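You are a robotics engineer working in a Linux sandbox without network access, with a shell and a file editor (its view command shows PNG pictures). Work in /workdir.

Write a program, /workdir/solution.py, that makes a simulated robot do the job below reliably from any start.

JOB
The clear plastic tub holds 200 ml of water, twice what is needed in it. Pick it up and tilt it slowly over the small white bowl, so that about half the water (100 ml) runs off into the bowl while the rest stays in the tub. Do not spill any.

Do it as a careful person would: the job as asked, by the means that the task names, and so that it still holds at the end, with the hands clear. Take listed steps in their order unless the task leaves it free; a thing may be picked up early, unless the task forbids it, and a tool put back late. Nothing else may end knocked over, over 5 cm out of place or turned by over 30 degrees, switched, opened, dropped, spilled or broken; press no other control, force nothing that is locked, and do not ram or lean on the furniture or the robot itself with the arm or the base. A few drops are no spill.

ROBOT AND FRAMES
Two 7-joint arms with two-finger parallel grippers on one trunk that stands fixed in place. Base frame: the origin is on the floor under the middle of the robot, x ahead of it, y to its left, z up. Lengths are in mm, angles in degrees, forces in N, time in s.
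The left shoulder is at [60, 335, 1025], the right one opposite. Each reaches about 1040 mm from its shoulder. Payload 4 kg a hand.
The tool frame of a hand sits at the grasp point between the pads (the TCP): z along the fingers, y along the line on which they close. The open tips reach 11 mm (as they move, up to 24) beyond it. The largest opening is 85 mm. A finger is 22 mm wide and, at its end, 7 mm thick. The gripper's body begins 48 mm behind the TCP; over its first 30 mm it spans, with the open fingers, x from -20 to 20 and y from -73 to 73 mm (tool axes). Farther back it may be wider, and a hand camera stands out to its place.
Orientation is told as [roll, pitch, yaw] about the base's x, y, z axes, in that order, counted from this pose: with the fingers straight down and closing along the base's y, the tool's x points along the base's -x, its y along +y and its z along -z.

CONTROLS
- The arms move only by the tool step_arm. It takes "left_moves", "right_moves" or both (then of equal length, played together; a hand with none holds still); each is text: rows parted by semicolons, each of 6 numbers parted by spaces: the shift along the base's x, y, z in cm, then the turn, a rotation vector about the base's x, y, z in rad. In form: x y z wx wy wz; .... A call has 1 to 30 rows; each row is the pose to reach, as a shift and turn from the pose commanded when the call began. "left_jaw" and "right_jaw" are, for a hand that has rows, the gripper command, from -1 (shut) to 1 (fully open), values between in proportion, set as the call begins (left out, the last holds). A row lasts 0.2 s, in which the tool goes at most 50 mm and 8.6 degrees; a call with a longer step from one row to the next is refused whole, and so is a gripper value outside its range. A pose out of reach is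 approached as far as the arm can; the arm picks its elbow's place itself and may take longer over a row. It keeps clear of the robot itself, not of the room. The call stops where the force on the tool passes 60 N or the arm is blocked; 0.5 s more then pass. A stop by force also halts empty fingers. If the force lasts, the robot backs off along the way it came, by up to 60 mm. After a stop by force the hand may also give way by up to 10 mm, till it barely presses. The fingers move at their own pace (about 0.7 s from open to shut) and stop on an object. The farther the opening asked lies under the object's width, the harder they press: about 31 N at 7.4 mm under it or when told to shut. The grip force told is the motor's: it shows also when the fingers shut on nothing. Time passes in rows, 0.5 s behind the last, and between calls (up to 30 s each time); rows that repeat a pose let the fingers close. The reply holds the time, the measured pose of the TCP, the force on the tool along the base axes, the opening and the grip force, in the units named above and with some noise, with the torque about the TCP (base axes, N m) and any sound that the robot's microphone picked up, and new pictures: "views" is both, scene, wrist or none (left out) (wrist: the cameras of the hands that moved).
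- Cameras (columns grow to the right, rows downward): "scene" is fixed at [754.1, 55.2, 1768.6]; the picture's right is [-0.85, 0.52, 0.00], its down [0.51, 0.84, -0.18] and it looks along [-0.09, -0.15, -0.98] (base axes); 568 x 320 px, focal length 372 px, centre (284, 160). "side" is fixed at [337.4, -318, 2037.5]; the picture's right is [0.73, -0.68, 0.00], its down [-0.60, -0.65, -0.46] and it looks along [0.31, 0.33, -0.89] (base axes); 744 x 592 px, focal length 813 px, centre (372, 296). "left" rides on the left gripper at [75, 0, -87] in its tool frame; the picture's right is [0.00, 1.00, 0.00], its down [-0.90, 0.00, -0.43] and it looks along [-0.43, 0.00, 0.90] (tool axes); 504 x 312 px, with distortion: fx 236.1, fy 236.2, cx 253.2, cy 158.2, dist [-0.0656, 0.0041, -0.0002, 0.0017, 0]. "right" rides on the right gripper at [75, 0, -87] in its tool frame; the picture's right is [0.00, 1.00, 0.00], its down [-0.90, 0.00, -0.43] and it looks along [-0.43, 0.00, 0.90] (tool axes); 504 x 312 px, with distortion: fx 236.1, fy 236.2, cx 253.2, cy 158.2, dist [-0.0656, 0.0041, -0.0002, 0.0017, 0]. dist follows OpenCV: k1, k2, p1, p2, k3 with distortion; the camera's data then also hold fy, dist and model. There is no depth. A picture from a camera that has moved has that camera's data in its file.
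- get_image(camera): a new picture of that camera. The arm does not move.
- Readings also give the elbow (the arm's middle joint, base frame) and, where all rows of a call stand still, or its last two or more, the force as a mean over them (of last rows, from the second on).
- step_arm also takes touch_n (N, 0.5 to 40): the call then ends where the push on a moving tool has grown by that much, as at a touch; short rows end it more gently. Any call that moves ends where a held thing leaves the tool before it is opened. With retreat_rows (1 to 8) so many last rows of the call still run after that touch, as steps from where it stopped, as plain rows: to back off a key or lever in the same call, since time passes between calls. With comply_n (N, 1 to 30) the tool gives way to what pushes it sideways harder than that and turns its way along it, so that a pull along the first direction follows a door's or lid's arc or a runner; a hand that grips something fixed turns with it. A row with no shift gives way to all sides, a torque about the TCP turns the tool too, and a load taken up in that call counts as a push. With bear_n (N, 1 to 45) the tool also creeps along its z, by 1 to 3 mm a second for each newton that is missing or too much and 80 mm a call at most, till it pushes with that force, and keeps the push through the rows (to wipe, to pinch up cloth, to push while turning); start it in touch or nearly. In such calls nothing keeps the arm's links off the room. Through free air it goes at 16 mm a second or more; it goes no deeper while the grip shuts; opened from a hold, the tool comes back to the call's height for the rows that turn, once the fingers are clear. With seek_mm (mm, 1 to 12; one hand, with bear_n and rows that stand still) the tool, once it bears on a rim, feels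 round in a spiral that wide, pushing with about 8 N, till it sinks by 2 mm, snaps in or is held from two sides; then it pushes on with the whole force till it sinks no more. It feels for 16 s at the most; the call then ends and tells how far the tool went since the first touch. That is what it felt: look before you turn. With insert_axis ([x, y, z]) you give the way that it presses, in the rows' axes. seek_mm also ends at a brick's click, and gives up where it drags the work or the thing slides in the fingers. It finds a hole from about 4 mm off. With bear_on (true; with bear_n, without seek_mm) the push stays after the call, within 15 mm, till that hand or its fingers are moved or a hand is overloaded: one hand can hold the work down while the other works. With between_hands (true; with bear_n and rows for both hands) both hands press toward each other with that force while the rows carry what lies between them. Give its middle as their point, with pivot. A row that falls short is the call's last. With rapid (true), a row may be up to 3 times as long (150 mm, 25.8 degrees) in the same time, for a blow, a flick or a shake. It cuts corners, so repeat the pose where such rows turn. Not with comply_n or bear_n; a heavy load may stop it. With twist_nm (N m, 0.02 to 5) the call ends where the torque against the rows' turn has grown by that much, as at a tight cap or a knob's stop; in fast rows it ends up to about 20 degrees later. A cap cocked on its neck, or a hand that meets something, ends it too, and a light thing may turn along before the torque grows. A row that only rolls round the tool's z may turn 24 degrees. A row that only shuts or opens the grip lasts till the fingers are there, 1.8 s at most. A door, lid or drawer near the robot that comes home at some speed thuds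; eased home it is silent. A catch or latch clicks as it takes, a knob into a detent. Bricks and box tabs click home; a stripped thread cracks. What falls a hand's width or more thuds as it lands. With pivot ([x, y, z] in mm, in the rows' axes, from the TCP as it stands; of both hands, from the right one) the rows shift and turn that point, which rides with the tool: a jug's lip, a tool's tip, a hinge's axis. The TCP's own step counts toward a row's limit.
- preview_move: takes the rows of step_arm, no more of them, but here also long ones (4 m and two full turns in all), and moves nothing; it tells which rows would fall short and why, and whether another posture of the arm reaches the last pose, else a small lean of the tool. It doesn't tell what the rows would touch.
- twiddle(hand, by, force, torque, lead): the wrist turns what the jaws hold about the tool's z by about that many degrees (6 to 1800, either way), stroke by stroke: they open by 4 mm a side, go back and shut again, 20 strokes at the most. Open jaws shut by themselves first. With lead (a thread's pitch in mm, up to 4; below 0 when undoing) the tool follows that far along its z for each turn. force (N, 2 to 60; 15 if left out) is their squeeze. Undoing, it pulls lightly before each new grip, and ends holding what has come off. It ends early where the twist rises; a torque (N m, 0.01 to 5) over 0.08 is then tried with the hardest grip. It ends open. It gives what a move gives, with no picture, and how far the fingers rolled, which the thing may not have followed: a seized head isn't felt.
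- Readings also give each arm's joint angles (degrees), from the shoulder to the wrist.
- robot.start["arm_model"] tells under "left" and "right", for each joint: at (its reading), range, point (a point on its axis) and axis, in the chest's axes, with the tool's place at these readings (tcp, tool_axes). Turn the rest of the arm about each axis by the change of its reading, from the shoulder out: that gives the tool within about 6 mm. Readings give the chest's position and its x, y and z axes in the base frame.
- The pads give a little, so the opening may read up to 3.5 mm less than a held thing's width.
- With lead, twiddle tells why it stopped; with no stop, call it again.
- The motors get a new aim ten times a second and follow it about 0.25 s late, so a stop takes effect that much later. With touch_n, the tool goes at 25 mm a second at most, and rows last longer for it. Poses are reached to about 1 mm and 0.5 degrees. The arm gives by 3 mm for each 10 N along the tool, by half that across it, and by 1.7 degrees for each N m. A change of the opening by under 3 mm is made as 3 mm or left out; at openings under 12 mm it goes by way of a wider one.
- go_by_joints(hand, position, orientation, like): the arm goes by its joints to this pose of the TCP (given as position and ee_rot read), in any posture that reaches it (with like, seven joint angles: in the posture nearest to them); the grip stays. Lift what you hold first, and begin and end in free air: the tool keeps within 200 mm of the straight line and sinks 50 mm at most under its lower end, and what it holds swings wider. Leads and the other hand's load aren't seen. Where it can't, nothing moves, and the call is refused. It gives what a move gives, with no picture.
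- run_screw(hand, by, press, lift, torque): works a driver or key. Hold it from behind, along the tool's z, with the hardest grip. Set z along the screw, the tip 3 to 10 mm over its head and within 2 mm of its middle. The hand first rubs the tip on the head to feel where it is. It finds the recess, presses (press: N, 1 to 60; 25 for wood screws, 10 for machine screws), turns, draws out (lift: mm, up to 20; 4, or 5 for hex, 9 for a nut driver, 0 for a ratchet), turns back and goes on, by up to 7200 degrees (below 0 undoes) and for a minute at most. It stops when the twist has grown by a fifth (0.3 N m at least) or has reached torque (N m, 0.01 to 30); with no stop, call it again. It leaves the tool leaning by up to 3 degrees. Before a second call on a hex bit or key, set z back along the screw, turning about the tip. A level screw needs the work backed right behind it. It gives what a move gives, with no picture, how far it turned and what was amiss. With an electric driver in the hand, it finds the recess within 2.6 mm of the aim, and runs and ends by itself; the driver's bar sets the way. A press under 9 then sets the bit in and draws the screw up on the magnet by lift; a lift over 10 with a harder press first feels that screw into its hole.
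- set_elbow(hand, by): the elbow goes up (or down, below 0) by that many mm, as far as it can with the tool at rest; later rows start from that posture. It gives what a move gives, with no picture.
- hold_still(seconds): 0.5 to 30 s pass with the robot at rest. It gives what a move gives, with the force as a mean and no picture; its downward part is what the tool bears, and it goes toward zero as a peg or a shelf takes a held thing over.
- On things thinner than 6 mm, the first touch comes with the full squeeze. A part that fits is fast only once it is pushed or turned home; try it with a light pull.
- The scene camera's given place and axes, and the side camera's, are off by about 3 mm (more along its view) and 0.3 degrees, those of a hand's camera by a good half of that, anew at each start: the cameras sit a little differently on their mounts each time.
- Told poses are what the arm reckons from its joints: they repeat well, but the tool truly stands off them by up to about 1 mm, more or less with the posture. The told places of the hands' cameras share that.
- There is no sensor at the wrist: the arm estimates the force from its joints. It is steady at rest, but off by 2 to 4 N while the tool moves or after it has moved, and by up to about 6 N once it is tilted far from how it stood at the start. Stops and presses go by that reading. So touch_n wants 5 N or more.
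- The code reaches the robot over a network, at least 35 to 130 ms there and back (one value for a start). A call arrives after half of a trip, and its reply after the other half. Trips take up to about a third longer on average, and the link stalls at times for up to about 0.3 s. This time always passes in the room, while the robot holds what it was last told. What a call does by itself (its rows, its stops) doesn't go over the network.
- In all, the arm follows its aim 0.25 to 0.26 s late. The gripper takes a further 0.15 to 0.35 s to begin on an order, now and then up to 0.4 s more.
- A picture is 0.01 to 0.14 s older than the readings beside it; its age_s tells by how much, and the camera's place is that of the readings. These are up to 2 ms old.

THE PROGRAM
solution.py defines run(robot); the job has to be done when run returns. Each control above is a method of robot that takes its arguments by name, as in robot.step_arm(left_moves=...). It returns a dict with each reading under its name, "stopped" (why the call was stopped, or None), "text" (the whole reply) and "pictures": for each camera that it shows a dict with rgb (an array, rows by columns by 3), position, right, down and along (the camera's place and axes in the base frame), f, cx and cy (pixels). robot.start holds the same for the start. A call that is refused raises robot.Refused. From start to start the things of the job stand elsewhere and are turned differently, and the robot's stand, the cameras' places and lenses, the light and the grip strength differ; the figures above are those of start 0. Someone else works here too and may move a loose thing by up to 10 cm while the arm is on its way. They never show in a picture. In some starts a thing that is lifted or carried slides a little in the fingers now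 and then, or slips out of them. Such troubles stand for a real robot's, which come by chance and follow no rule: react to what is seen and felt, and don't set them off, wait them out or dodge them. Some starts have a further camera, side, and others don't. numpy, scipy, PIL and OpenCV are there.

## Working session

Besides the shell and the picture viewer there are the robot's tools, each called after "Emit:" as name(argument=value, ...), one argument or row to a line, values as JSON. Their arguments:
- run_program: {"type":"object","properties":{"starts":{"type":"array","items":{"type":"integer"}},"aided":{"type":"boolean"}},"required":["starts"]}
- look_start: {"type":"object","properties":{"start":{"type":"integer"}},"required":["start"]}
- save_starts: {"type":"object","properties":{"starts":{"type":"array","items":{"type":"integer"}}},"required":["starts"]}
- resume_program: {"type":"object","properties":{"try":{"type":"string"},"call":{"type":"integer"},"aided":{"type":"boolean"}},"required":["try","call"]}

Start 0 reads:
time_s: 0.0
left_position: [433.2, 155.6, 1122.0]
left_ee_rot: [0.0, 0.0, 0.0]
left_ft_force: [0.0, 0.0, 0.0]
left_torque: [0.0, 0.0, 0.0]
left_gripper_width: 85.2
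left_grip_force: 0.1
left_joint angles: [1.1, 16.2, -33.4, 76.2, 8.9, 90.2, 146.6]
left_elbow: [174.1, 334.1, 1429.9]
right_position: [421.6, -183.2, 1100.7]
right_ee_rot: [0.0, 0.0, 0.0]
right_ft_force: [0.0, 0.0, 0.0]
right_torque: [0.0, 0.0, 0.0]
right_gripper_width: 85.2
right_grip_force: 0.1
right_joint angles: [-18.0, 17.5, -54.9, 83.3, 14.3, 86.5, 143.5]
right_elbow: [173.0, -374.9, 1427.8]
chest position: [0.1, 0.1, 1024.8]
chest axes: [[1.0, -0.0002, 0.0], [0.0002, 1.0, 0.0], [0.0, 0.0, 1.0]]
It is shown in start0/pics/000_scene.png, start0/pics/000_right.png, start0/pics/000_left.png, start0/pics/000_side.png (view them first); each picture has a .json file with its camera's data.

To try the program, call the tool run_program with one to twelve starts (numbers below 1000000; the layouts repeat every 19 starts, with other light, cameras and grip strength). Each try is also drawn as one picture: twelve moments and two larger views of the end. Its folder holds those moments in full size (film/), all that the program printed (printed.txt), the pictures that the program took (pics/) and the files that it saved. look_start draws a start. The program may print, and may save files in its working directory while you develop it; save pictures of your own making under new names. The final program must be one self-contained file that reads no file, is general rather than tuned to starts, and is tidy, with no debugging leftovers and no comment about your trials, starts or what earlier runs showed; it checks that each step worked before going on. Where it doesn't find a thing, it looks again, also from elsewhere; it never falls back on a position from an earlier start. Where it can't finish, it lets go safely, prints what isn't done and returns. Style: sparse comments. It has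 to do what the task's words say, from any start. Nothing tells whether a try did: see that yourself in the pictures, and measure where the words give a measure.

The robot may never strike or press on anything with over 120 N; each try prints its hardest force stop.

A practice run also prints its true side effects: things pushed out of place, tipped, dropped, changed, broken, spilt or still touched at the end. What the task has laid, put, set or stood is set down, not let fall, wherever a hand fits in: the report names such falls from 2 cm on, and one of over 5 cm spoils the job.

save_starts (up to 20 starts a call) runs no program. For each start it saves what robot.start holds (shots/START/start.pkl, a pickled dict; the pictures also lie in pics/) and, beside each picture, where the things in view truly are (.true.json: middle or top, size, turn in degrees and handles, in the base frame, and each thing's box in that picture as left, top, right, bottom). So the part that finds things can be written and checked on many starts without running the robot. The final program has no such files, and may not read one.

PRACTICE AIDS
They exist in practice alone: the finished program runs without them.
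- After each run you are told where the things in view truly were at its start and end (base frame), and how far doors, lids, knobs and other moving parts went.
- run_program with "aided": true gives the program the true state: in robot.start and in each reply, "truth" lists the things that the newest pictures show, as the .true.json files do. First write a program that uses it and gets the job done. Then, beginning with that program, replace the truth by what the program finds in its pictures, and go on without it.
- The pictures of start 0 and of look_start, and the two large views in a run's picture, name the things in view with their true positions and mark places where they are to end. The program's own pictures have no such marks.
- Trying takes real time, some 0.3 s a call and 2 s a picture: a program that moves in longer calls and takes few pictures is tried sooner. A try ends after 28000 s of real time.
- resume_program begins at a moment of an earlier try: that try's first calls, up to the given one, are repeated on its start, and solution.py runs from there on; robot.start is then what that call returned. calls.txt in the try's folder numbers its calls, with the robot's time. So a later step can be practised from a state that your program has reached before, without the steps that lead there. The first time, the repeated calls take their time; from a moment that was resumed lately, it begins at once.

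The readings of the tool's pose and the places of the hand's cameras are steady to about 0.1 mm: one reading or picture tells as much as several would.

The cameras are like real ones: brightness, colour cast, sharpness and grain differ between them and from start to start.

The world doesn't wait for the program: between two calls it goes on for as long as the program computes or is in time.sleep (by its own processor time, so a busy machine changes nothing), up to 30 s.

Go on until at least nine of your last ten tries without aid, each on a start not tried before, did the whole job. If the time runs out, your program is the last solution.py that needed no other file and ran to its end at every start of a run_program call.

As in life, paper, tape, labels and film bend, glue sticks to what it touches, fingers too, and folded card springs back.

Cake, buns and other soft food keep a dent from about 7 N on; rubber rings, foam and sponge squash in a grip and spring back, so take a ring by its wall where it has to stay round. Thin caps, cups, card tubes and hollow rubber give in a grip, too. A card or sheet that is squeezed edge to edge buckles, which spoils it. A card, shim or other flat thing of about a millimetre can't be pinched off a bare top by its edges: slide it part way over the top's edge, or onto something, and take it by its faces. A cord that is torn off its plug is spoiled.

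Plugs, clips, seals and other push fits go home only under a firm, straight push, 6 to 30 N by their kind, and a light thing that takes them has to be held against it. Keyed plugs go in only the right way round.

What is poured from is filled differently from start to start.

```bash
cd /workdir; ls -laR . | head -50; cat start0/pics/*.json; nproc; free -g; python3 -V
```

```text
.:
total 16
drwxr-xr-x  4 agent agent 4096 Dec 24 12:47 .
drwxr-xr-x 22 root  root  4096 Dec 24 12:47 ..
drwxr-xr-x  2 agent agent 4096 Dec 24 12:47 pics
drwxr-xr-x  3 agent agent 4096 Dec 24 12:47 start0

./pics:
total 8
drwxr-xr-x 2 agent agent 4096 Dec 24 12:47 .
drwxr-xr-x 4 agent agent 4096 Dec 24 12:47 ..

./start0:
total 12
drwxr-xr-x 3 agent agent 4096 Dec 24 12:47 .
drwxr-xr-x 4 agent agent 4096 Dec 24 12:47 ..
drwxr-xr-x 2 agent agent 4096 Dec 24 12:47 pics

./start0/pics:
total 1416
drwxr-xr-x 2 agent agent   4096 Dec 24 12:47 .
drwxr-xr-x 3 agent agent   4096 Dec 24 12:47 ..
-rw-r--r-- 1 agent agent    273 Jan  1  1970 000_left.json
-rw-r--r-- 1 agent agent 210531 Jan  1  1970 000_left.png
-rw-r--r-- 1 agent agent    274 Jan  1  1970 000_right.json
-rw-r--r-- 1 agent agent 227902 Jan  1  1970 000_right.png
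-rw-r--r-- 1 agent agent    194 Jan  1  1970 000_scene.json
-rw-r--r-- 1 agent agent 289272 Jan  1  1970 000_scene.png
-rw-r--r-- 1 agent agent    197 Jan  1  1970 000_side.json
-rw-r--r-- 1 agent agent 691110 Jan  1  1970 000_side.png
{"position": [357.7, 155.5, 1209.4], "right": [0.0008, 1.0, -0.0006], "down": [0.9032, -0.0005, 0.4293], "along": [0.4293, -0.0009, -0.9032], "f": 236.1, "cx": 253.2, "cy": 158.2, "fy": 236.2, "dist": [-0.0656, 0.0041, -0.0002, 0.0017, 0], "model": "radial", "age_s": 0.04}{"position": [347.3, -183.4, 1187.4], "right": [0.0019, 1.0, -0.0009], "down": [0.9032, -0.0014, 0.4292], "along": [0.4292, -0.0015, -0.9032], "f": 236.1, "cx": 253.2, "cy": 158.2, "fy": 236.2, "dist": [-0.0656, 0.0041, -0.0002, 0.0017, 0], "model": "radial", "age_s": 0.04}{"position": [754.1, 55.2, 1768.6], "right": [-0.8544, 0.5196, 0.0], "down": [0.511, 0.8404, -0.1806], "along": [-0.0938, -0.1543, -0.9836], "f": 371.6, "cx": 284.0, "cy": 160.0, "age_s": 0.043}{"position": [337.4, -318.0, 2037.5], "right": [0.7347, -0.6784, 0.0], "down": [-0.6041, -0.6542, -0.4551], "along": [0.3087, 0.3343, -0.8905], "f": 813.3, "cx": 372.0, "cy": 296.0, "age_s": 0.036}2
               total        used        free      shared  buff/cache   available
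Mem:               3           0           3           0           0           3
Swap:              0           0           0
Python 3.13.15
```

View /workdir/start0/pics/000_scene.png

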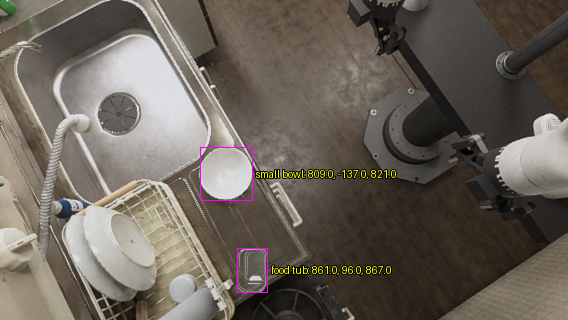

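View /workdir/start0/pics/000_side.png

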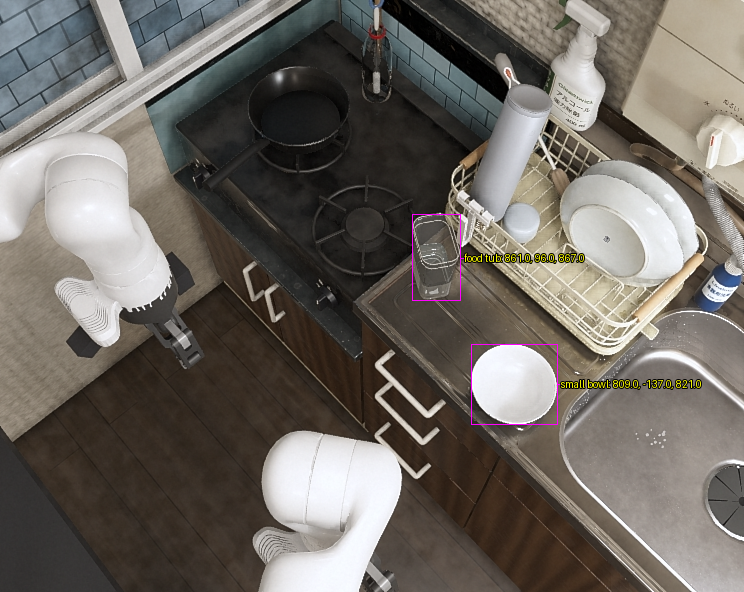

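View /workdir/start0/pics/000_left.png

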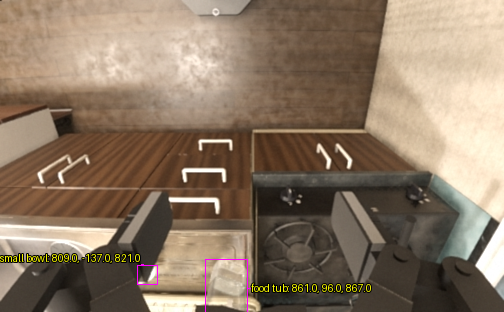

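View /workdir/start0/pics/000_right.png

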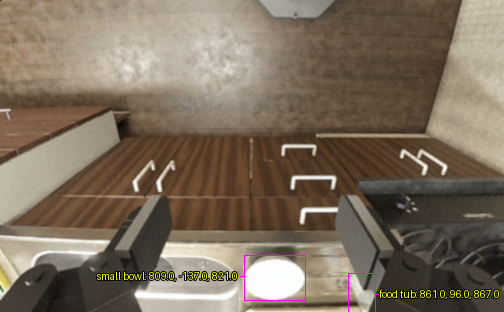

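Emit:
save_starts(
  starts=[0,1,2,3,4,5,6,7,8,9,10,11,12,13,14,15,16,17,18],
)

```text
shots/0: start.pkl, pics/000_scene.true.json, pics/000_right.true.json, pics/000_left.true.json, pics/000_side.true.json
shots/1: start.pkl, pics/000_scene.true.json, pics/000_right.true.json, pics/000_left.true.json, pics/000_side.true.json
shots/2: start.pkl, pics/000_scene.true.json, pics/000_right.true.json, pics/000_left.true.json, pics/000_side.true.json
shots/3: start.pkl, pics/000_scene.true.json, pics/000_right.true.json, pics/000_left.true.json, pics/000_side.true.json
shots/4: start.pkl, pics/000_scene.true.json, pics/000_right.true.json, pics/000_left.true.json, pics/000_side.true.json
shots/5: start.pkl, pics/000_scene.true.json, pics/000_right.true.json, pics/000_left.true.json, pics/000_side.true.json
shots/6: start.pkl, pics/000_scene.true.json, pics/000_right.true.json, pics/000_left.true.json, pics/000_side.true.json
shots/7: start.pkl, pics/000_scene.true.json, pics/000_right.true.json, pics/000_left.true.json, pics/000_side.true.json
shots/8: start.pkl, pics/000_scene.true.json, pics/000_right.true.json, pics/000_left.true.json, pics/000_side.true.json
shots/9: start.pkl, pics/000_scene.true.json, pics/000_right.true.json, pics/000_left.true.json, pics/000_side.true.json
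shots/10: start.pkl, pics/000_scene.true.json, pics/000_right.true.json, pics/000_left.true.json, pics/000_side.true.json
shots/11: start.pkl, pics/000_scene.true.json, pics/000_right.true.json, pics/000_left.true.json, pics/000_side.true.json
shots/12: start.pkl, pics/000_scene.true.json, pics/000_right.true.json, pics/000_left.true.json, pics/000_side.true.json
shots/13: start.pkl, pics/000_scene.true.json, pics/000_right.true.json, pics/000_left.true.json, pics/000_side.true.json
shots/14: start.pkl, pics/000_scene.true.json, pics/000_right.true.json, pics/000_left.true.json, pics/000_side.true.json
shots/15: start.pkl, pics/000_scene.true.json, pics/000_right.true.json, pics/000_left.true.json, pics/000_side.true.json
shots/16: start.pkl, pics/000_scene.true.json, pics/000_right.true.json, pics/000_left.true.json, pics/000_side.true.json
shots/17: start.pkl, pics/000_scene.true.json, pics/000_right.true.json, pics/000_left.true.json, pics/000_side.true.json
shots/18: start.pkl, pics/000_scene.true.json, pics/000_right.true.json, pics/000_left.true.json, pics/000_side.true.json
```

```bash
cd /workdir; ls shots/0 shots/0/pics; cat shots/0/pics/000_scene.true.json; echo; cat shots/0/pics/000_side.true.json; echo; python3 -c "
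import pickle
s=pickle.load(open('shots/0/start.pkl','rb'))
for k,v in s.items():
    if k=='pictures':
        for c,p in v.items(): print(c,{a:(b if a!='rgb' else b.shape) for a,b in p.items()})
    else: print(k,':',v)
"; pip list 2>/dev/null
```

```text
shots/0:
pics
start.pkl

shots/0/pics:
000_left.json
000_left.png
000_left.true.json
000_right.json
000_right.png
000_right.true.json
000_scene.json
000_scene.png
000_scene.true.json
000_side.json
000_side.png
000_side.true.json
{"time_s": 0.0, "things": [{"name": "food tub", "centre": [861.0, 96.0, 867.0], "size": [89.0, 61.0, 135.0], "yaw": -121.0, "tilt": 0, "foot_top_z": [800.0, 935.0], "box": [237, 248, 267, 292]}, {"name": "small bowl", "centre": [809.0, -137.0, 821.0], "size": [133.0, 131.0, 42.0], "yaw": -180.0, "tilt": 0, "foot_top_z": [800.0, 842.0], "box": [200, 147, 252, 200]}]}
{"time_s": 0.0, "things": [{"name": "food tub", "centre": [861.0, 96.0, 867.0], "size": [89.0, 61.0, 135.0], "yaw": -121.0, "tilt": 0, "foot_top_z": [800.0, 935.0], "box": [412, 214, 460, 300]}, {"name": "small bowl", "centre": [809.0, -137.0, 821.0], "size": [133.0, 131.0, 42.0], "yaw": -180.0, "tilt": 0, "foot_top_z": [800.0, 842.0], "box": [471, 344, 557, 424]}]}
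stopped : None
text : time_s: 0.0
left_position: [433.2, 155.6, 1122.0]
left_ee_rot: [0.0, 0.0, 0.0]
left_ft_force: [0.0, 0.0, 0.0]
left_torque: [0.0, 0.0, 0.0]
left_gripper_width: 85.2
left_grip_force: 0.1
left_joint angles: [1.1, 16.2, -33.4, 76.2, 8.9, 90.2, 146.6]
left_elbow: [174.1, 334.1, 1429.9]
right_position: [421.6, -183.2, 1100.7]
right_ee_rot: [0.0, 0.0, 0.0]
right_ft_force: [0.0, 0.0, 0.0]
right_torque: [0.0, 0.0, 0.0]
right_gripper_width: 85.2
right_grip_force: 0.1
right_joint angles: [-18.0, 17.5, -54.9, 83.3, 14.3, 86.5, 143.5]
right_elbow: [173.0, -374.9, 1427.8]
chest position: [0.1, 0.1, 1024.8]
chest axes: [[1.0, -0.0002, 0.0], [0.0002, 1.0, 0.0], [0.0, 0.0, 1.0]]
time_s : 0.0
left_position : [433.2, 155.6, 1122.0]
left_ee_rot : [0.0, 0.0, 0.0]
left_ft_force : [0.0, 0.0, 0.0]
left_torque : [0.0, 0.0, 0.0]
left_gripper_width : 85.2
left_grip_force : 0.1
left_joint angles : [1.1, 16.2, -33.4, 76.2, 8.9, 90.2, 146.6]
left_elbow : [174.1, 334.1, 1429.9]
right_position : [421.6, -183.2, 1100.7]
right_ee_rot : [0.0, 0.0, 0.0]
right_ft_force : [0.0, 0.0, 0.0]
right_torque : [0.0, 0.0, 0.0]
right_gripper_width : 85.2
right_grip_force : 0.1
right_joint angles : [-18.0, 17.5, -54.9, 83.3, 14.3, 86.5, 143.5]
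right_elbow : [173.0, -374.9, 1427.8]
chest position : [0.1, 0.1, 1024.8]
chest axes : [[1.0, -0.0002, 0.0], [0.0002, 1.0, 0.0], [0.0, 0.0, 1.0]]
scene {'position': array([ 754.1,   55.2, 1768.6]), 'right': array([-0.8544,  0.5196,  0.    ]), 'down': array([ 0.511 ,  0.8404, -0.1806]), 'along': array([-0.0938, -0.1543, -0.9836]), 'f': 371.6, 'cx': 284.0, 'cy': 160.0, 'age_s': 0.043, 'rgb': (320, 568, 3)}
right {'position': array([ 347.3, -183.4, 1187.4]), 'right': array([ 1.9e-03,  1.0e+00, -9.0e-04]), 'down': array([ 0.9032, -0.0014,  0.4292]), 'along': array([ 0.4292, -0.0015, -0.9032]), 'f': 236.1, 'cx': 253.2, 'cy': 158.2, 'fy': 236.2, 'dist': array([-0.0656,  0.0041, -0.0002,  0.0017,  0.    ]), 'model': 'radial', 'age_s': 0.04, 'rgb': (312, 504, 3)}
left {'position': array([ 357.7,  155.5, 1209.4]), 'right': array([ 8.e-04,  1.e+00, -6.e-04]), 'down': array([ 9.032e-01, -5.000e-04,  4.293e-01]), 'along': array([ 4.293e-01, -9.000e-04, -9.032e-01]), 'f': 236.1, 'cx': 253.2, 'cy': 158.2, 'fy': 236.2, 'dist': array([-0.0656,  0.0041, -0.0002,  0.0017,  0.    ]), 'model': 'radial', 'age_s': 0.04, 'rgb': (312, 504, 3)}
side {'position': array([ 337.4, -318. , 2037.5]), 'right': array([ 0.7347, -0.6784,  0.    ]), 'down': array([-0.6041, -0.6542, -0.4551]), 'along': array([ 0.3087,  0.3343, -0.8905]), 'f': 813.3, 'cx': 372.0, 'cy': 296.0, 'age_s': 0.036, 'rgb': (592, 744, 3)}
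arm_model : {'left': {'at': [1.08, 16.22, -33.41, 76.21, 8.88, 90.15, 146.56], 'range': [[-175.0, 175.0], [-126.0, 126.0], [-175.0, 175.0], [2.0, 145.0], [-175.0, 175.0], [-117.0, 117.0], [-175.0, 175.0]], 'point': [[60.0, 330.0, -128.4], [60.1, 335.4, 0.0], [119.0, 340.6, 202.0], [174.3, 334.3, 405.0], [344.8, 214.2, 406.5], [433.1, 155.8, 406.7], [433.0, 155.7, 239.3]], 'axis': [[0.0, 0.0, -1.0], [0.0189, 0.9998, 0.0], [0.2793, -0.0053, 0.9602], [0.5444, 0.8246, -0.1538], [0.8347, -0.5506, 0.0024], [0.5506, 0.8347, 0.0005], [0.0, 0.0005, -1.0]], 'slides': [False, False, False, False, False, False, False], 'tcp': [433.0, 155.8, 97.2], 'tool_axes': [[-1.0, -0.0005, 0.0], [-0.0005, 1.0, 0.0005], [0.0, 0.0005, -1.0]]}, 'right': {'at': [-17.97, 17.53, -54.89, 83.27, 14.29, 86.54, 143.47], 'range': [[-175.0, 175.0], [-126.0, 126.0], [-175.0, 175.0], [2.0, 145.0], [-175.0, 175.0], [-117.0, 117.0], [-175.0, 175.0]], 'point': [[60.0, -330.0, -128.4], [58.3, -335.1, 0.0], [116.6, -360.7, 200.6], [173.3, -375.2, 402.8], [336.9, -246.5, 391.8], [421.8, -183.4, 385.4], [421.7, -183.3, 218.0]], 'axis': [[0.0, 0.0, 1.0], [0.3085, 0.9512, 0.0], [-0.2864, 0.0929, -0.9536], [-0.5646, 0.7878, 0.2463], [-0.8023, -0.5938, 0.0602], [-0.5949, 0.8038, 0.0], [0.0, 0.0, 1.0]], 'slides': [False, False, False, False, False, False, False], 'tcp': [421.7, -183.3, 75.9], 'tool_axes': [[-1.0, 0.0004, 0.0], [0.0004, 1.0, 0.0], [0.0, 0.0, -1.0]]}}
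```

```bash
cd /workdir; python3 -c "
import pickle,json
for i in range(19):
    s=pickle.load(open(f'shots/{i}/start.pkl','rb'))
    t=json.load(open(f'shots/{i}/pics/000_scene.true.json'))
    print(i,json.dumps(t))
    print('   ',s['left_position'],s['right_position'],s['chest position'] if 'chest position' in s else '', {c:(p['rgb'].shape,p['position'],p['f']) for c,p in s['pictures'].items() if c in('scene','side')})
"
```

```text
0 {"time_s": 0.0, "things": [{"name": "food tub", "centre": [861.0, 96.0, 867.0], "size": [89.0, 61.0, 135.0], "yaw": -121.0, "tilt": 0, "foot_top_z": [800.0, 935.0], "box": [237, 248, 267, 292]}, {"name": "small bowl", "centre": [809.0, -137.0, 821.0], "size": [133.0, 131.0, 42.0], "yaw": -180.0, "tilt": 0, "foot_top_z": [800.0, 842.0], "box": [200, 147, 252, 200]}]}
    [433.2, 155.6, 1122.0] [421.6, -183.2, 1100.7] [0.1, 0.1, 1024.8] {'scene': ((320, 568, 3), array([ 754.1,   55.2, 1768.6]), 371.6), 'side': ((592, 744, 3), array([ 337.4, -318. , 2037.5]), 813.3)}
1 {"time_s": 0.0, "things": [{"name": "food tub", "centre": [879.0, 89.0, 867.0], "size": [89.0, 61.0, 135.0], "yaw": 173.0, "tilt": 0, "foot_top_z": [800.0, 935.0], "box": [276, 248, 305, 286]}, {"name": "small bowl", "centre": [888.0, -36.0, 821.0], "size": [133.0, 131.0, 42.0], "yaw": 98.0, "tilt": 0, "foot_top_z": [800.0, 842.0], "box": [223, 240, 270, 289]}]}
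    [427.8, 169.3, 1149.9] [354.1, -126.0, 1162.0] [0.2, -0.1, 1024.7] {'scene': ((320, 568, 3), array([ 900.4,   73.5, 1790.1]), 313.9), 'side': ((592, 744, 3), array([ 594.8, -326.8, 2123.8]), 813.3)}
2 {"time_s": 0.0, "things": [{"name": "food tub", "centre": [810.0, 78.0, 867.0], "size": [89.0, 61.0, 135.0], "yaw": -131.0, "tilt": 0, "foot_top_z": [800.0, 935.0], "box": [323, 205, 360, 236]}, {"name": "small bowl", "centre": [832.0, -84.0, 821.0], "size": [133.0, 131.0, 42.0], "yaw": -92.0, "tilt": 0, "foot_top_z": [800.0, 842.0], "box": [273, 232, 317, 279]}]}
    [350.6, 134.6, 1177.6] [435.3, -146.4, 1091.5] [-0.1, -0.3, 1024.9] {'scene': ((320, 568, 3), array([ 875. , -137.4, 1759.3]), 292.9), 'side': ((592, 744, 3), array([ 658.5,  392.6, 2087.3]), 813.3)}
3 {"time_s": 0.0, "things": [{"name": "food tub", "centre": [782.0, 56.0, 867.0], "size": [89.0, 61.0, 135.0], "yaw": 80.0, "tilt": 0, "foot_top_z": [800.0, 935.0], "box": [273, 207, 317, 250]}, {"name": "small bowl", "centre": [841.0, -90.0, 821.0], "size": [133.0, 131.0, 42.0], "yaw": -175.0, "tilt": 0, "foot_top_z": [800.0, 842.0], "box": [201, 226, 259, 285]}]}
    [415.1, 198.6, 1112.0] [419.7, -186.5, 1095.8] [0.2, 0.1, 1024.7] {'scene': ((320, 568, 3), array([ 978.7,   41.2, 1732.4]), 378.6), 'side': ((592, 744, 3), array([ 264.9, -215.4, 2053.2]), 813.3)}
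4 {"time_s": 0.0, "things": [{"name": "food tub", "centre": [888.0, 163.0, 867.0], "size": [89.0, 61.0, 135.0], "yaw": -180.0, "tilt": 0, "foot_top_z": [800.0, 935.0], "box": [313, 247, 341, 285]}, {"name": "small bowl", "centre": [853.0, 10.0, 821.0], "size": [133.0, 131.0, 42.0], "yaw": -164.0, "tilt": 0, "foot_top_z": [800.0, 842.0], "box": [250, 232, 294, 278]}]}
    [406.2, 215.3, 1097.1] [356.7, -119.5, 1180.8] [-0.0, 0.2, 1024.7] {'scene': ((320, 568, 3), array([ 732. ,   57.7, 1827.5]), 318.8), 'side': ((592, 744, 3), array([ 756.6,  633.6, 1579.2]), 800.1)}
5 {"time_s": 0.0, "things": [{"name": "food tub", "centre": [846.0, 63.0, 867.0], "size": [89.0, 61.0, 135.0], "yaw": 20.0, "tilt": 0, "foot_top_z": [800.0, 935.0], "box": [360, 168, 405, 204]}, {"name": "small bowl", "centre": [855.0, -90.0, 821.0], "size": [133.0, 131.0, 42.0], "yaw": -108.0, "tilt": 0, "foot_top_z": [800.0, 842.0], "box": [345, 219, 394, 270]}]}
    [408.5, 211.1, 1172.2] [352.1, -132.8, 1162.3] [-0.1, 0.3, 1024.9] {'scene': ((320, 568, 3), array([ 674. , -294.5, 1780.8]), 347.9), 'side': ((592, 744, 3), array([ 615.9,  332.2, 1782. ]), 813.3)}
6 {"time_s": 0.0, "things": [{"name": "food tub", "centre": [872.0, 68.0, 867.0], "size": [89.0, 61.0, 135.0], "yaw": 83.0, "tilt": 0, "foot_top_z": [800.0, 935.0], "box": [284, 219, 318, 245]}, {"name": "small bowl", "centre": [942.0, -93.0, 821.0], "size": [133.0, 131.0, 42.0], "yaw": -5.0, "tilt": 0, "foot_top_z": [800.0, 842.0], "box": [222, 235, 268, 283]}]}
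    [418.8, 188.5, 1104.3] [481.1, -253.0, 1079.0] [0.2, -0.2, 1024.8] {'scene': ((320, 568, 3), array([ 919. ,   18.8, 1812.6]), 319.1), 'side': ((592, 744, 3), array([ 423.6,   11. , 2151.4]), 813.3)}
7 {"time_s": 0.0, "things": [{"name": "food tub", "centre": [847.0, 104.0, 867.0], "size": [89.0, 61.0, 135.0], "yaw": -31.0, "tilt": 0, "foot_top_z": [800.0, 935.0], "box": [144, 254, 203, 292]}, {"name": "small bowl", "centre": [819.0, -63.0, 821.0], "size": [133.0, 131.0, 42.0], "yaw": 53.0, "tilt": 0, "foot_top_z": [800.0, 842.0], "box": [132, 172, 193, 231]}]}
    [336.7, 167.7, 1172.4] [438.1, -139.4, 1076.7] [-0.1, -0.1, 1024.9] {'scene': ((320, 568, 3), array([ 703.1,  284.4, 1772.4]), 439.6), 'side': ((592, 744, 3), array([ 825.3, -354.8, 2099.8]), 813.3)}
8 {"time_s": 0.0, "things": [{"name": "food tub", "centre": [908.0, 158.0, 867.0], "size": [89.0, 61.0, 135.0], "yaw": 38.0, "tilt": 0, "foot_top_z": [800.0, 935.0], "box": [275, 256, 307, 299]}, {"name": "small bowl", "centre": [918.0, -38.0, 821.0], "size": [133.0, 131.0, 42.0], "yaw": -108.0, "tilt": 0, "foot_top_z": [800.0, 842.0], "box": [196, 223, 247, 275]}]}
    [423.6, 178.3, 1103.1] [441.3, -129.0, 1102.2] [-0.0, 0.1, 1025.0] {'scene': ((320, 568, 3), array([ 928. ,  150.2, 1788.7]), 351.7), 'side': ((592, 744, 3), array([ 619.2, -246.4, 2135.9]), 813.3)}
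9 {"time_s": 0.0, "things": [{"name": "food tub", "centre": [920.0, 141.0, 867.0], "size": [89.0, 61.0, 135.0], "yaw": -108.0, "tilt": 0, "foot_top_z": [800.0, 935.0], "box": [147, 234, 198, 320]}, {"name": "small bowl", "centre": [867.0, -78.0, 821.0], "size": [133.0, 131.0, 42.0], "yaw": 122.0, "tilt": 0, "foot_top_z": [800.0, 842.0], "box": [138, 205, 207, 250]}]}
    [430.4, 161.6, 1131.8] [413.3, -202.3, 1138.3] [-0.0, 0.2, 1024.8] {'scene': ((320, 568, 3), array([1014.2,  664.1, 1332.7]), 439.6), 'side': ((592, 744, 3), array([ 833.7, -183.1, 1785.8]), 587.8)}
10 {"time_s": 0.0, "things": [{"name": "food tub", "centre": [841.0, 128.0, 867.0], "size": [89.0, 61.0, 135.0], "yaw": 96.0, "tilt": 0, "foot_top_z": [800.0, 935.0], "box": [296, 226, 328, 251]}, {"name": "small bowl", "centre": [904.0, -27.0, 821.0], "size": [133.0, 131.0, 42.0], "yaw": 173.0, "tilt": 0, "foot_top_z": [800.0, 842.0], "box": [243, 239, 284, 281]}]}
    [410.5, 208.3, 1099.8] [356.4, -119.6, 1178.2] [0.0, -0.1, 1024.9] {'scene': ((320, 568, 3), array([ 757.1,   48.5, 1842.4]), 296.1), 'side': ((592, 744, 3), array([1087.6, -402.3, 1581.7]), 623.2)}
11 {"time_s": 0.0, "things": [{"name": "food tub", "centre": [912.0, 154.0, 867.0], "size": [89.0, 61.0, 135.0], "yaw": 172.0, "tilt": 0, "foot_top_z": [800.0, 935.0], "box": [321, 240, 353, 280]}, {"name": "small bowl", "centre": [885.0, -71.0, 821.0], "size": [133.0, 131.0, 42.0], "yaw": -129.0, "tilt": 0, "foot_top_z": [800.0, 842.0], "box": [223, 227, 274, 278]}]}
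    [418.3, 191.0, 1127.3] [430.6, -162.0, 1075.3] [0.1, -0.0, 1024.9] {'scene': ((320, 568, 3), array([ 950.3,   16.1, 1786.2]), 343.7), 'side': ((592, 744, 3), array([ 563.5, -320.7, 2119.2]), 813.3)}
12 {"time_s": 0.0, "things": [{"name": "food tub", "centre": [814.0, 142.0, 867.0], "size": [89.0, 61.0, 135.0], "yaw": -70.0, "tilt": 0, "foot_top_z": [800.0, 935.0], "box": [337, 192, 373, 231]}, {"name": "small bowl", "centre": [844.0, -7.0, 821.0], "size": [133.0, 131.0, 42.0], "yaw": 102.0, "tilt": 0, "foot_top_z": [800.0, 842.0], "box": [296, 227, 340, 273]}]}
    [387.0, 250.0, 1167.4] [434.9, -148.8, 1122.6] [0.0, 0.0, 1024.8] {'scene': ((320, 568, 3), array([ 905.8, -162.5, 1758.2]), 296.8), 'side': ((592, 744, 3), array([ 797.4,  497.7, 2078.8]), 813.3)}
13 {"time_s": 0.0, "things": [{"name": "food tub", "centre": [849.0, 141.0, 867.0], "size": [89.0, 61.0, 135.0], "yaw": -104.0, "tilt": 0, "foot_top_z": [800.0, 935.0], "box": [338, 123, 384, 177]}, {"name": "small bowl", "centre": [910.0, -44.0, 821.0], "size": [133.0, 131.0, 42.0], "yaw": -169.0, "tilt": 0, "foot_top_z": [800.0, 842.0], "box": [327, 210, 387, 271]}]}
    [425.4, 173.6, 1087.2] [431.7, -158.7, 1115.9] [-0.0, 0.2, 1025.0] {'scene': ((320, 568, 3), array([ 773.4, -147.9, 1789.8]), 420.8), 'side': ((592, 744, 3), array([ 861.2,  382.9, 2088.8]), 813.3)}
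14 {"time_s": 0.0, "things": [{"name": "food tub", "centre": [833.0, 148.0, 867.0], "size": [89.0, 61.0, 135.0], "yaw": -88.0, "tilt": 0, "foot_top_z": [800.0, 935.0], "box": [322, 244, 361, 270]}, {"name": "small bowl", "centre": [867.0, -84.0, 821.0], "size": [133.0, 131.0, 42.0], "yaw": 180.0, "tilt": 0, "foot_top_z": [800.0, 842.0], "box": [233, 239, 280, 288]}]}
    [342.3, 155.9, 1176.9] [415.8, -195.2, 1142.8] [0.1, -0.0, 1024.7] {'scene': ((320, 568, 3), array([ 754. ,   -7.7, 1823.8]), 331.4), 'side': ((592, 744, 3), array([ 756.3, -841.2, 1820.5]), 813.3)}
15 {"time_s": 0.0, "things": [{"name": "food tub", "centre": [867.0, 28.0, 867.0], "size": [89.0, 61.0, 135.0], "yaw": -45.0, "tilt": 0, "foot_top_z": [800.0, 935.0], "box": [340, 194, 377, 233]}, {"name": "small bowl", "centre": [883.0, -135.0, 821.0], "size": [133.0, 131.0, 42.0], "yaw": -30.0, "tilt": 0, "foot_top_z": [800.0, 842.0], "box": [280, 219, 328, 268]}]}
    [442.7, 123.2, 1083.2] [400.7, -225.8, 1178.8] [-0.1, -0.1, 1024.7] {'scene': ((320, 568, 3), array([ 917.7, -205.4, 1785.4]), 327.0), 'side': ((592, 744, 3), array([ 759.9,  313. , 2123.3]), 813.3)}
16 {"time_s": 0.0, "things": [{"name": "food tub", "centre": [870.0, 193.0, 867.0], "size": [89.0, 61.0, 135.0], "yaw": -75.0, "tilt": 0, "foot_top_z": [800.0, 935.0], "box": [358, 104, 400, 158]}, {"name": "small bowl", "centre": [901.0, 5.0, 821.0], "size": [133.0, 131.0, 42.0], "yaw": 105.0, "tilt": 0, "foot_top_z": [800.0, 842.0], "box": [346, 192, 407, 254]}]}
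    [414.8, 198.0, 1073.7] [440.7, -131.6, 1130.8] [-0.0, -0.2, 1024.7] {'scene': ((320, 568, 3), array([ 722.4,  -97.6, 1794. ]), 439.6), 'side': ((592, 744, 3), array([ 916.4,  563.6, 1589. ]), 755.4)}
17 {"time_s": 0.0, "things": [{"name": "food tub", "centre": [910.0, 124.0, 867.0], "size": [89.0, 61.0, 135.0], "yaw": 58.0, "tilt": 0, "foot_top_z": [800.0, 935.0], "box": [306, 247, 347, 285]}, {"name": "small bowl", "centre": [884.0, -45.0, 821.0], "size": [133.0, 131.0, 42.0], "yaw": -176.0, "tilt": 0, "foot_top_z": [800.0, 842.0], "box": [236, 232, 285, 284]}]}
    [399.4, 227.7, 1132.8] [438.8, -136.5, 1137.2] [0.2, -0.0, 1024.8] {'scene': ((320, 568, 3), array([ 954.3,   18.7, 1766.3]), 331.3), 'side': ((592, 744, 3), array([ 587.2,  348. , 2120.9]), 813.3)}
18 {"time_s": 0.0, "things": [{"name": "food tub", "centre": [859.0, 208.0, 867.0], "size": [89.0, 61.0, 135.0], "yaw": -11.0, "tilt": 0, "foot_top_z": [800.0, 935.0], "box": [343, 223, 378, 263]}, {"name": "small bowl", "centre": [842.0, -24.0, 821.0], "size": [133.0, 131.0, 42.0], "yaw": 92.0, "tilt": 0, "foot_top_z": [800.0, 842.0], "box": [241, 227, 293, 281]}]}
    [416.6, 194.4, 1118.9] [439.9, -133.9, 1121.9] [0.1, -0.0, 1024.9] {'scene': ((320, 568, 3), array([ 812.5,   20.3, 1772.6]), 351.6), 'side': ((592, 744, 3), array([ 332.4, -519.6, 1922.7]), 813.3)}
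```

```bash
cd /workdir; mkdir -p work; cat > work/mont.py <<'E'
import pickle,json,cv2,numpy as np,sys
def crop(i,cam,pad=1.0,size=380):
    s=pickle.load(open(f'shots/{i}/start.pkl','rb'))
    t=json.load(open(f'shots/{i}/pics/000_{cam}.true.json'))
    im=s['pictures'][cam]['rgb']
    b=np.array([x['box'] for x in t['things']])
    l,tp,r,bt=b[:,0].min(),b[:,1].min(),b[:,2].max(),b[:,3].max()
    c=np.array([(l+r)/2,(tp+bt)/2]);h=max(r-l,bt-tp)*0.65
    M=np.array([[size/(2*h),0,-(c[0]-h)*size/(2*h)],[0,size/(2*h),-(c[1]-h)*size/(2*h)]])
    o=cv2.warpAffine(im,M,(size,size),flags=cv2.INTER_CUBIC)
    cv2.putText(o,str(i),(5,20),0,0.7,(255,255,0),2)
    return o
for cam in ('scene','side'):
    ims=[crop(i,cam) for i in range(19)]+[np.zeros((380,380,3),np.uint8)]
    cv2.imwrite(f'work/m_{cam}.png',np.vstack([np.hstack(ims[r*5:r*5+5]) for r in range(4)])[:,:,::-1])
E
python3 work/mont.py
```

```text
(no output)
```

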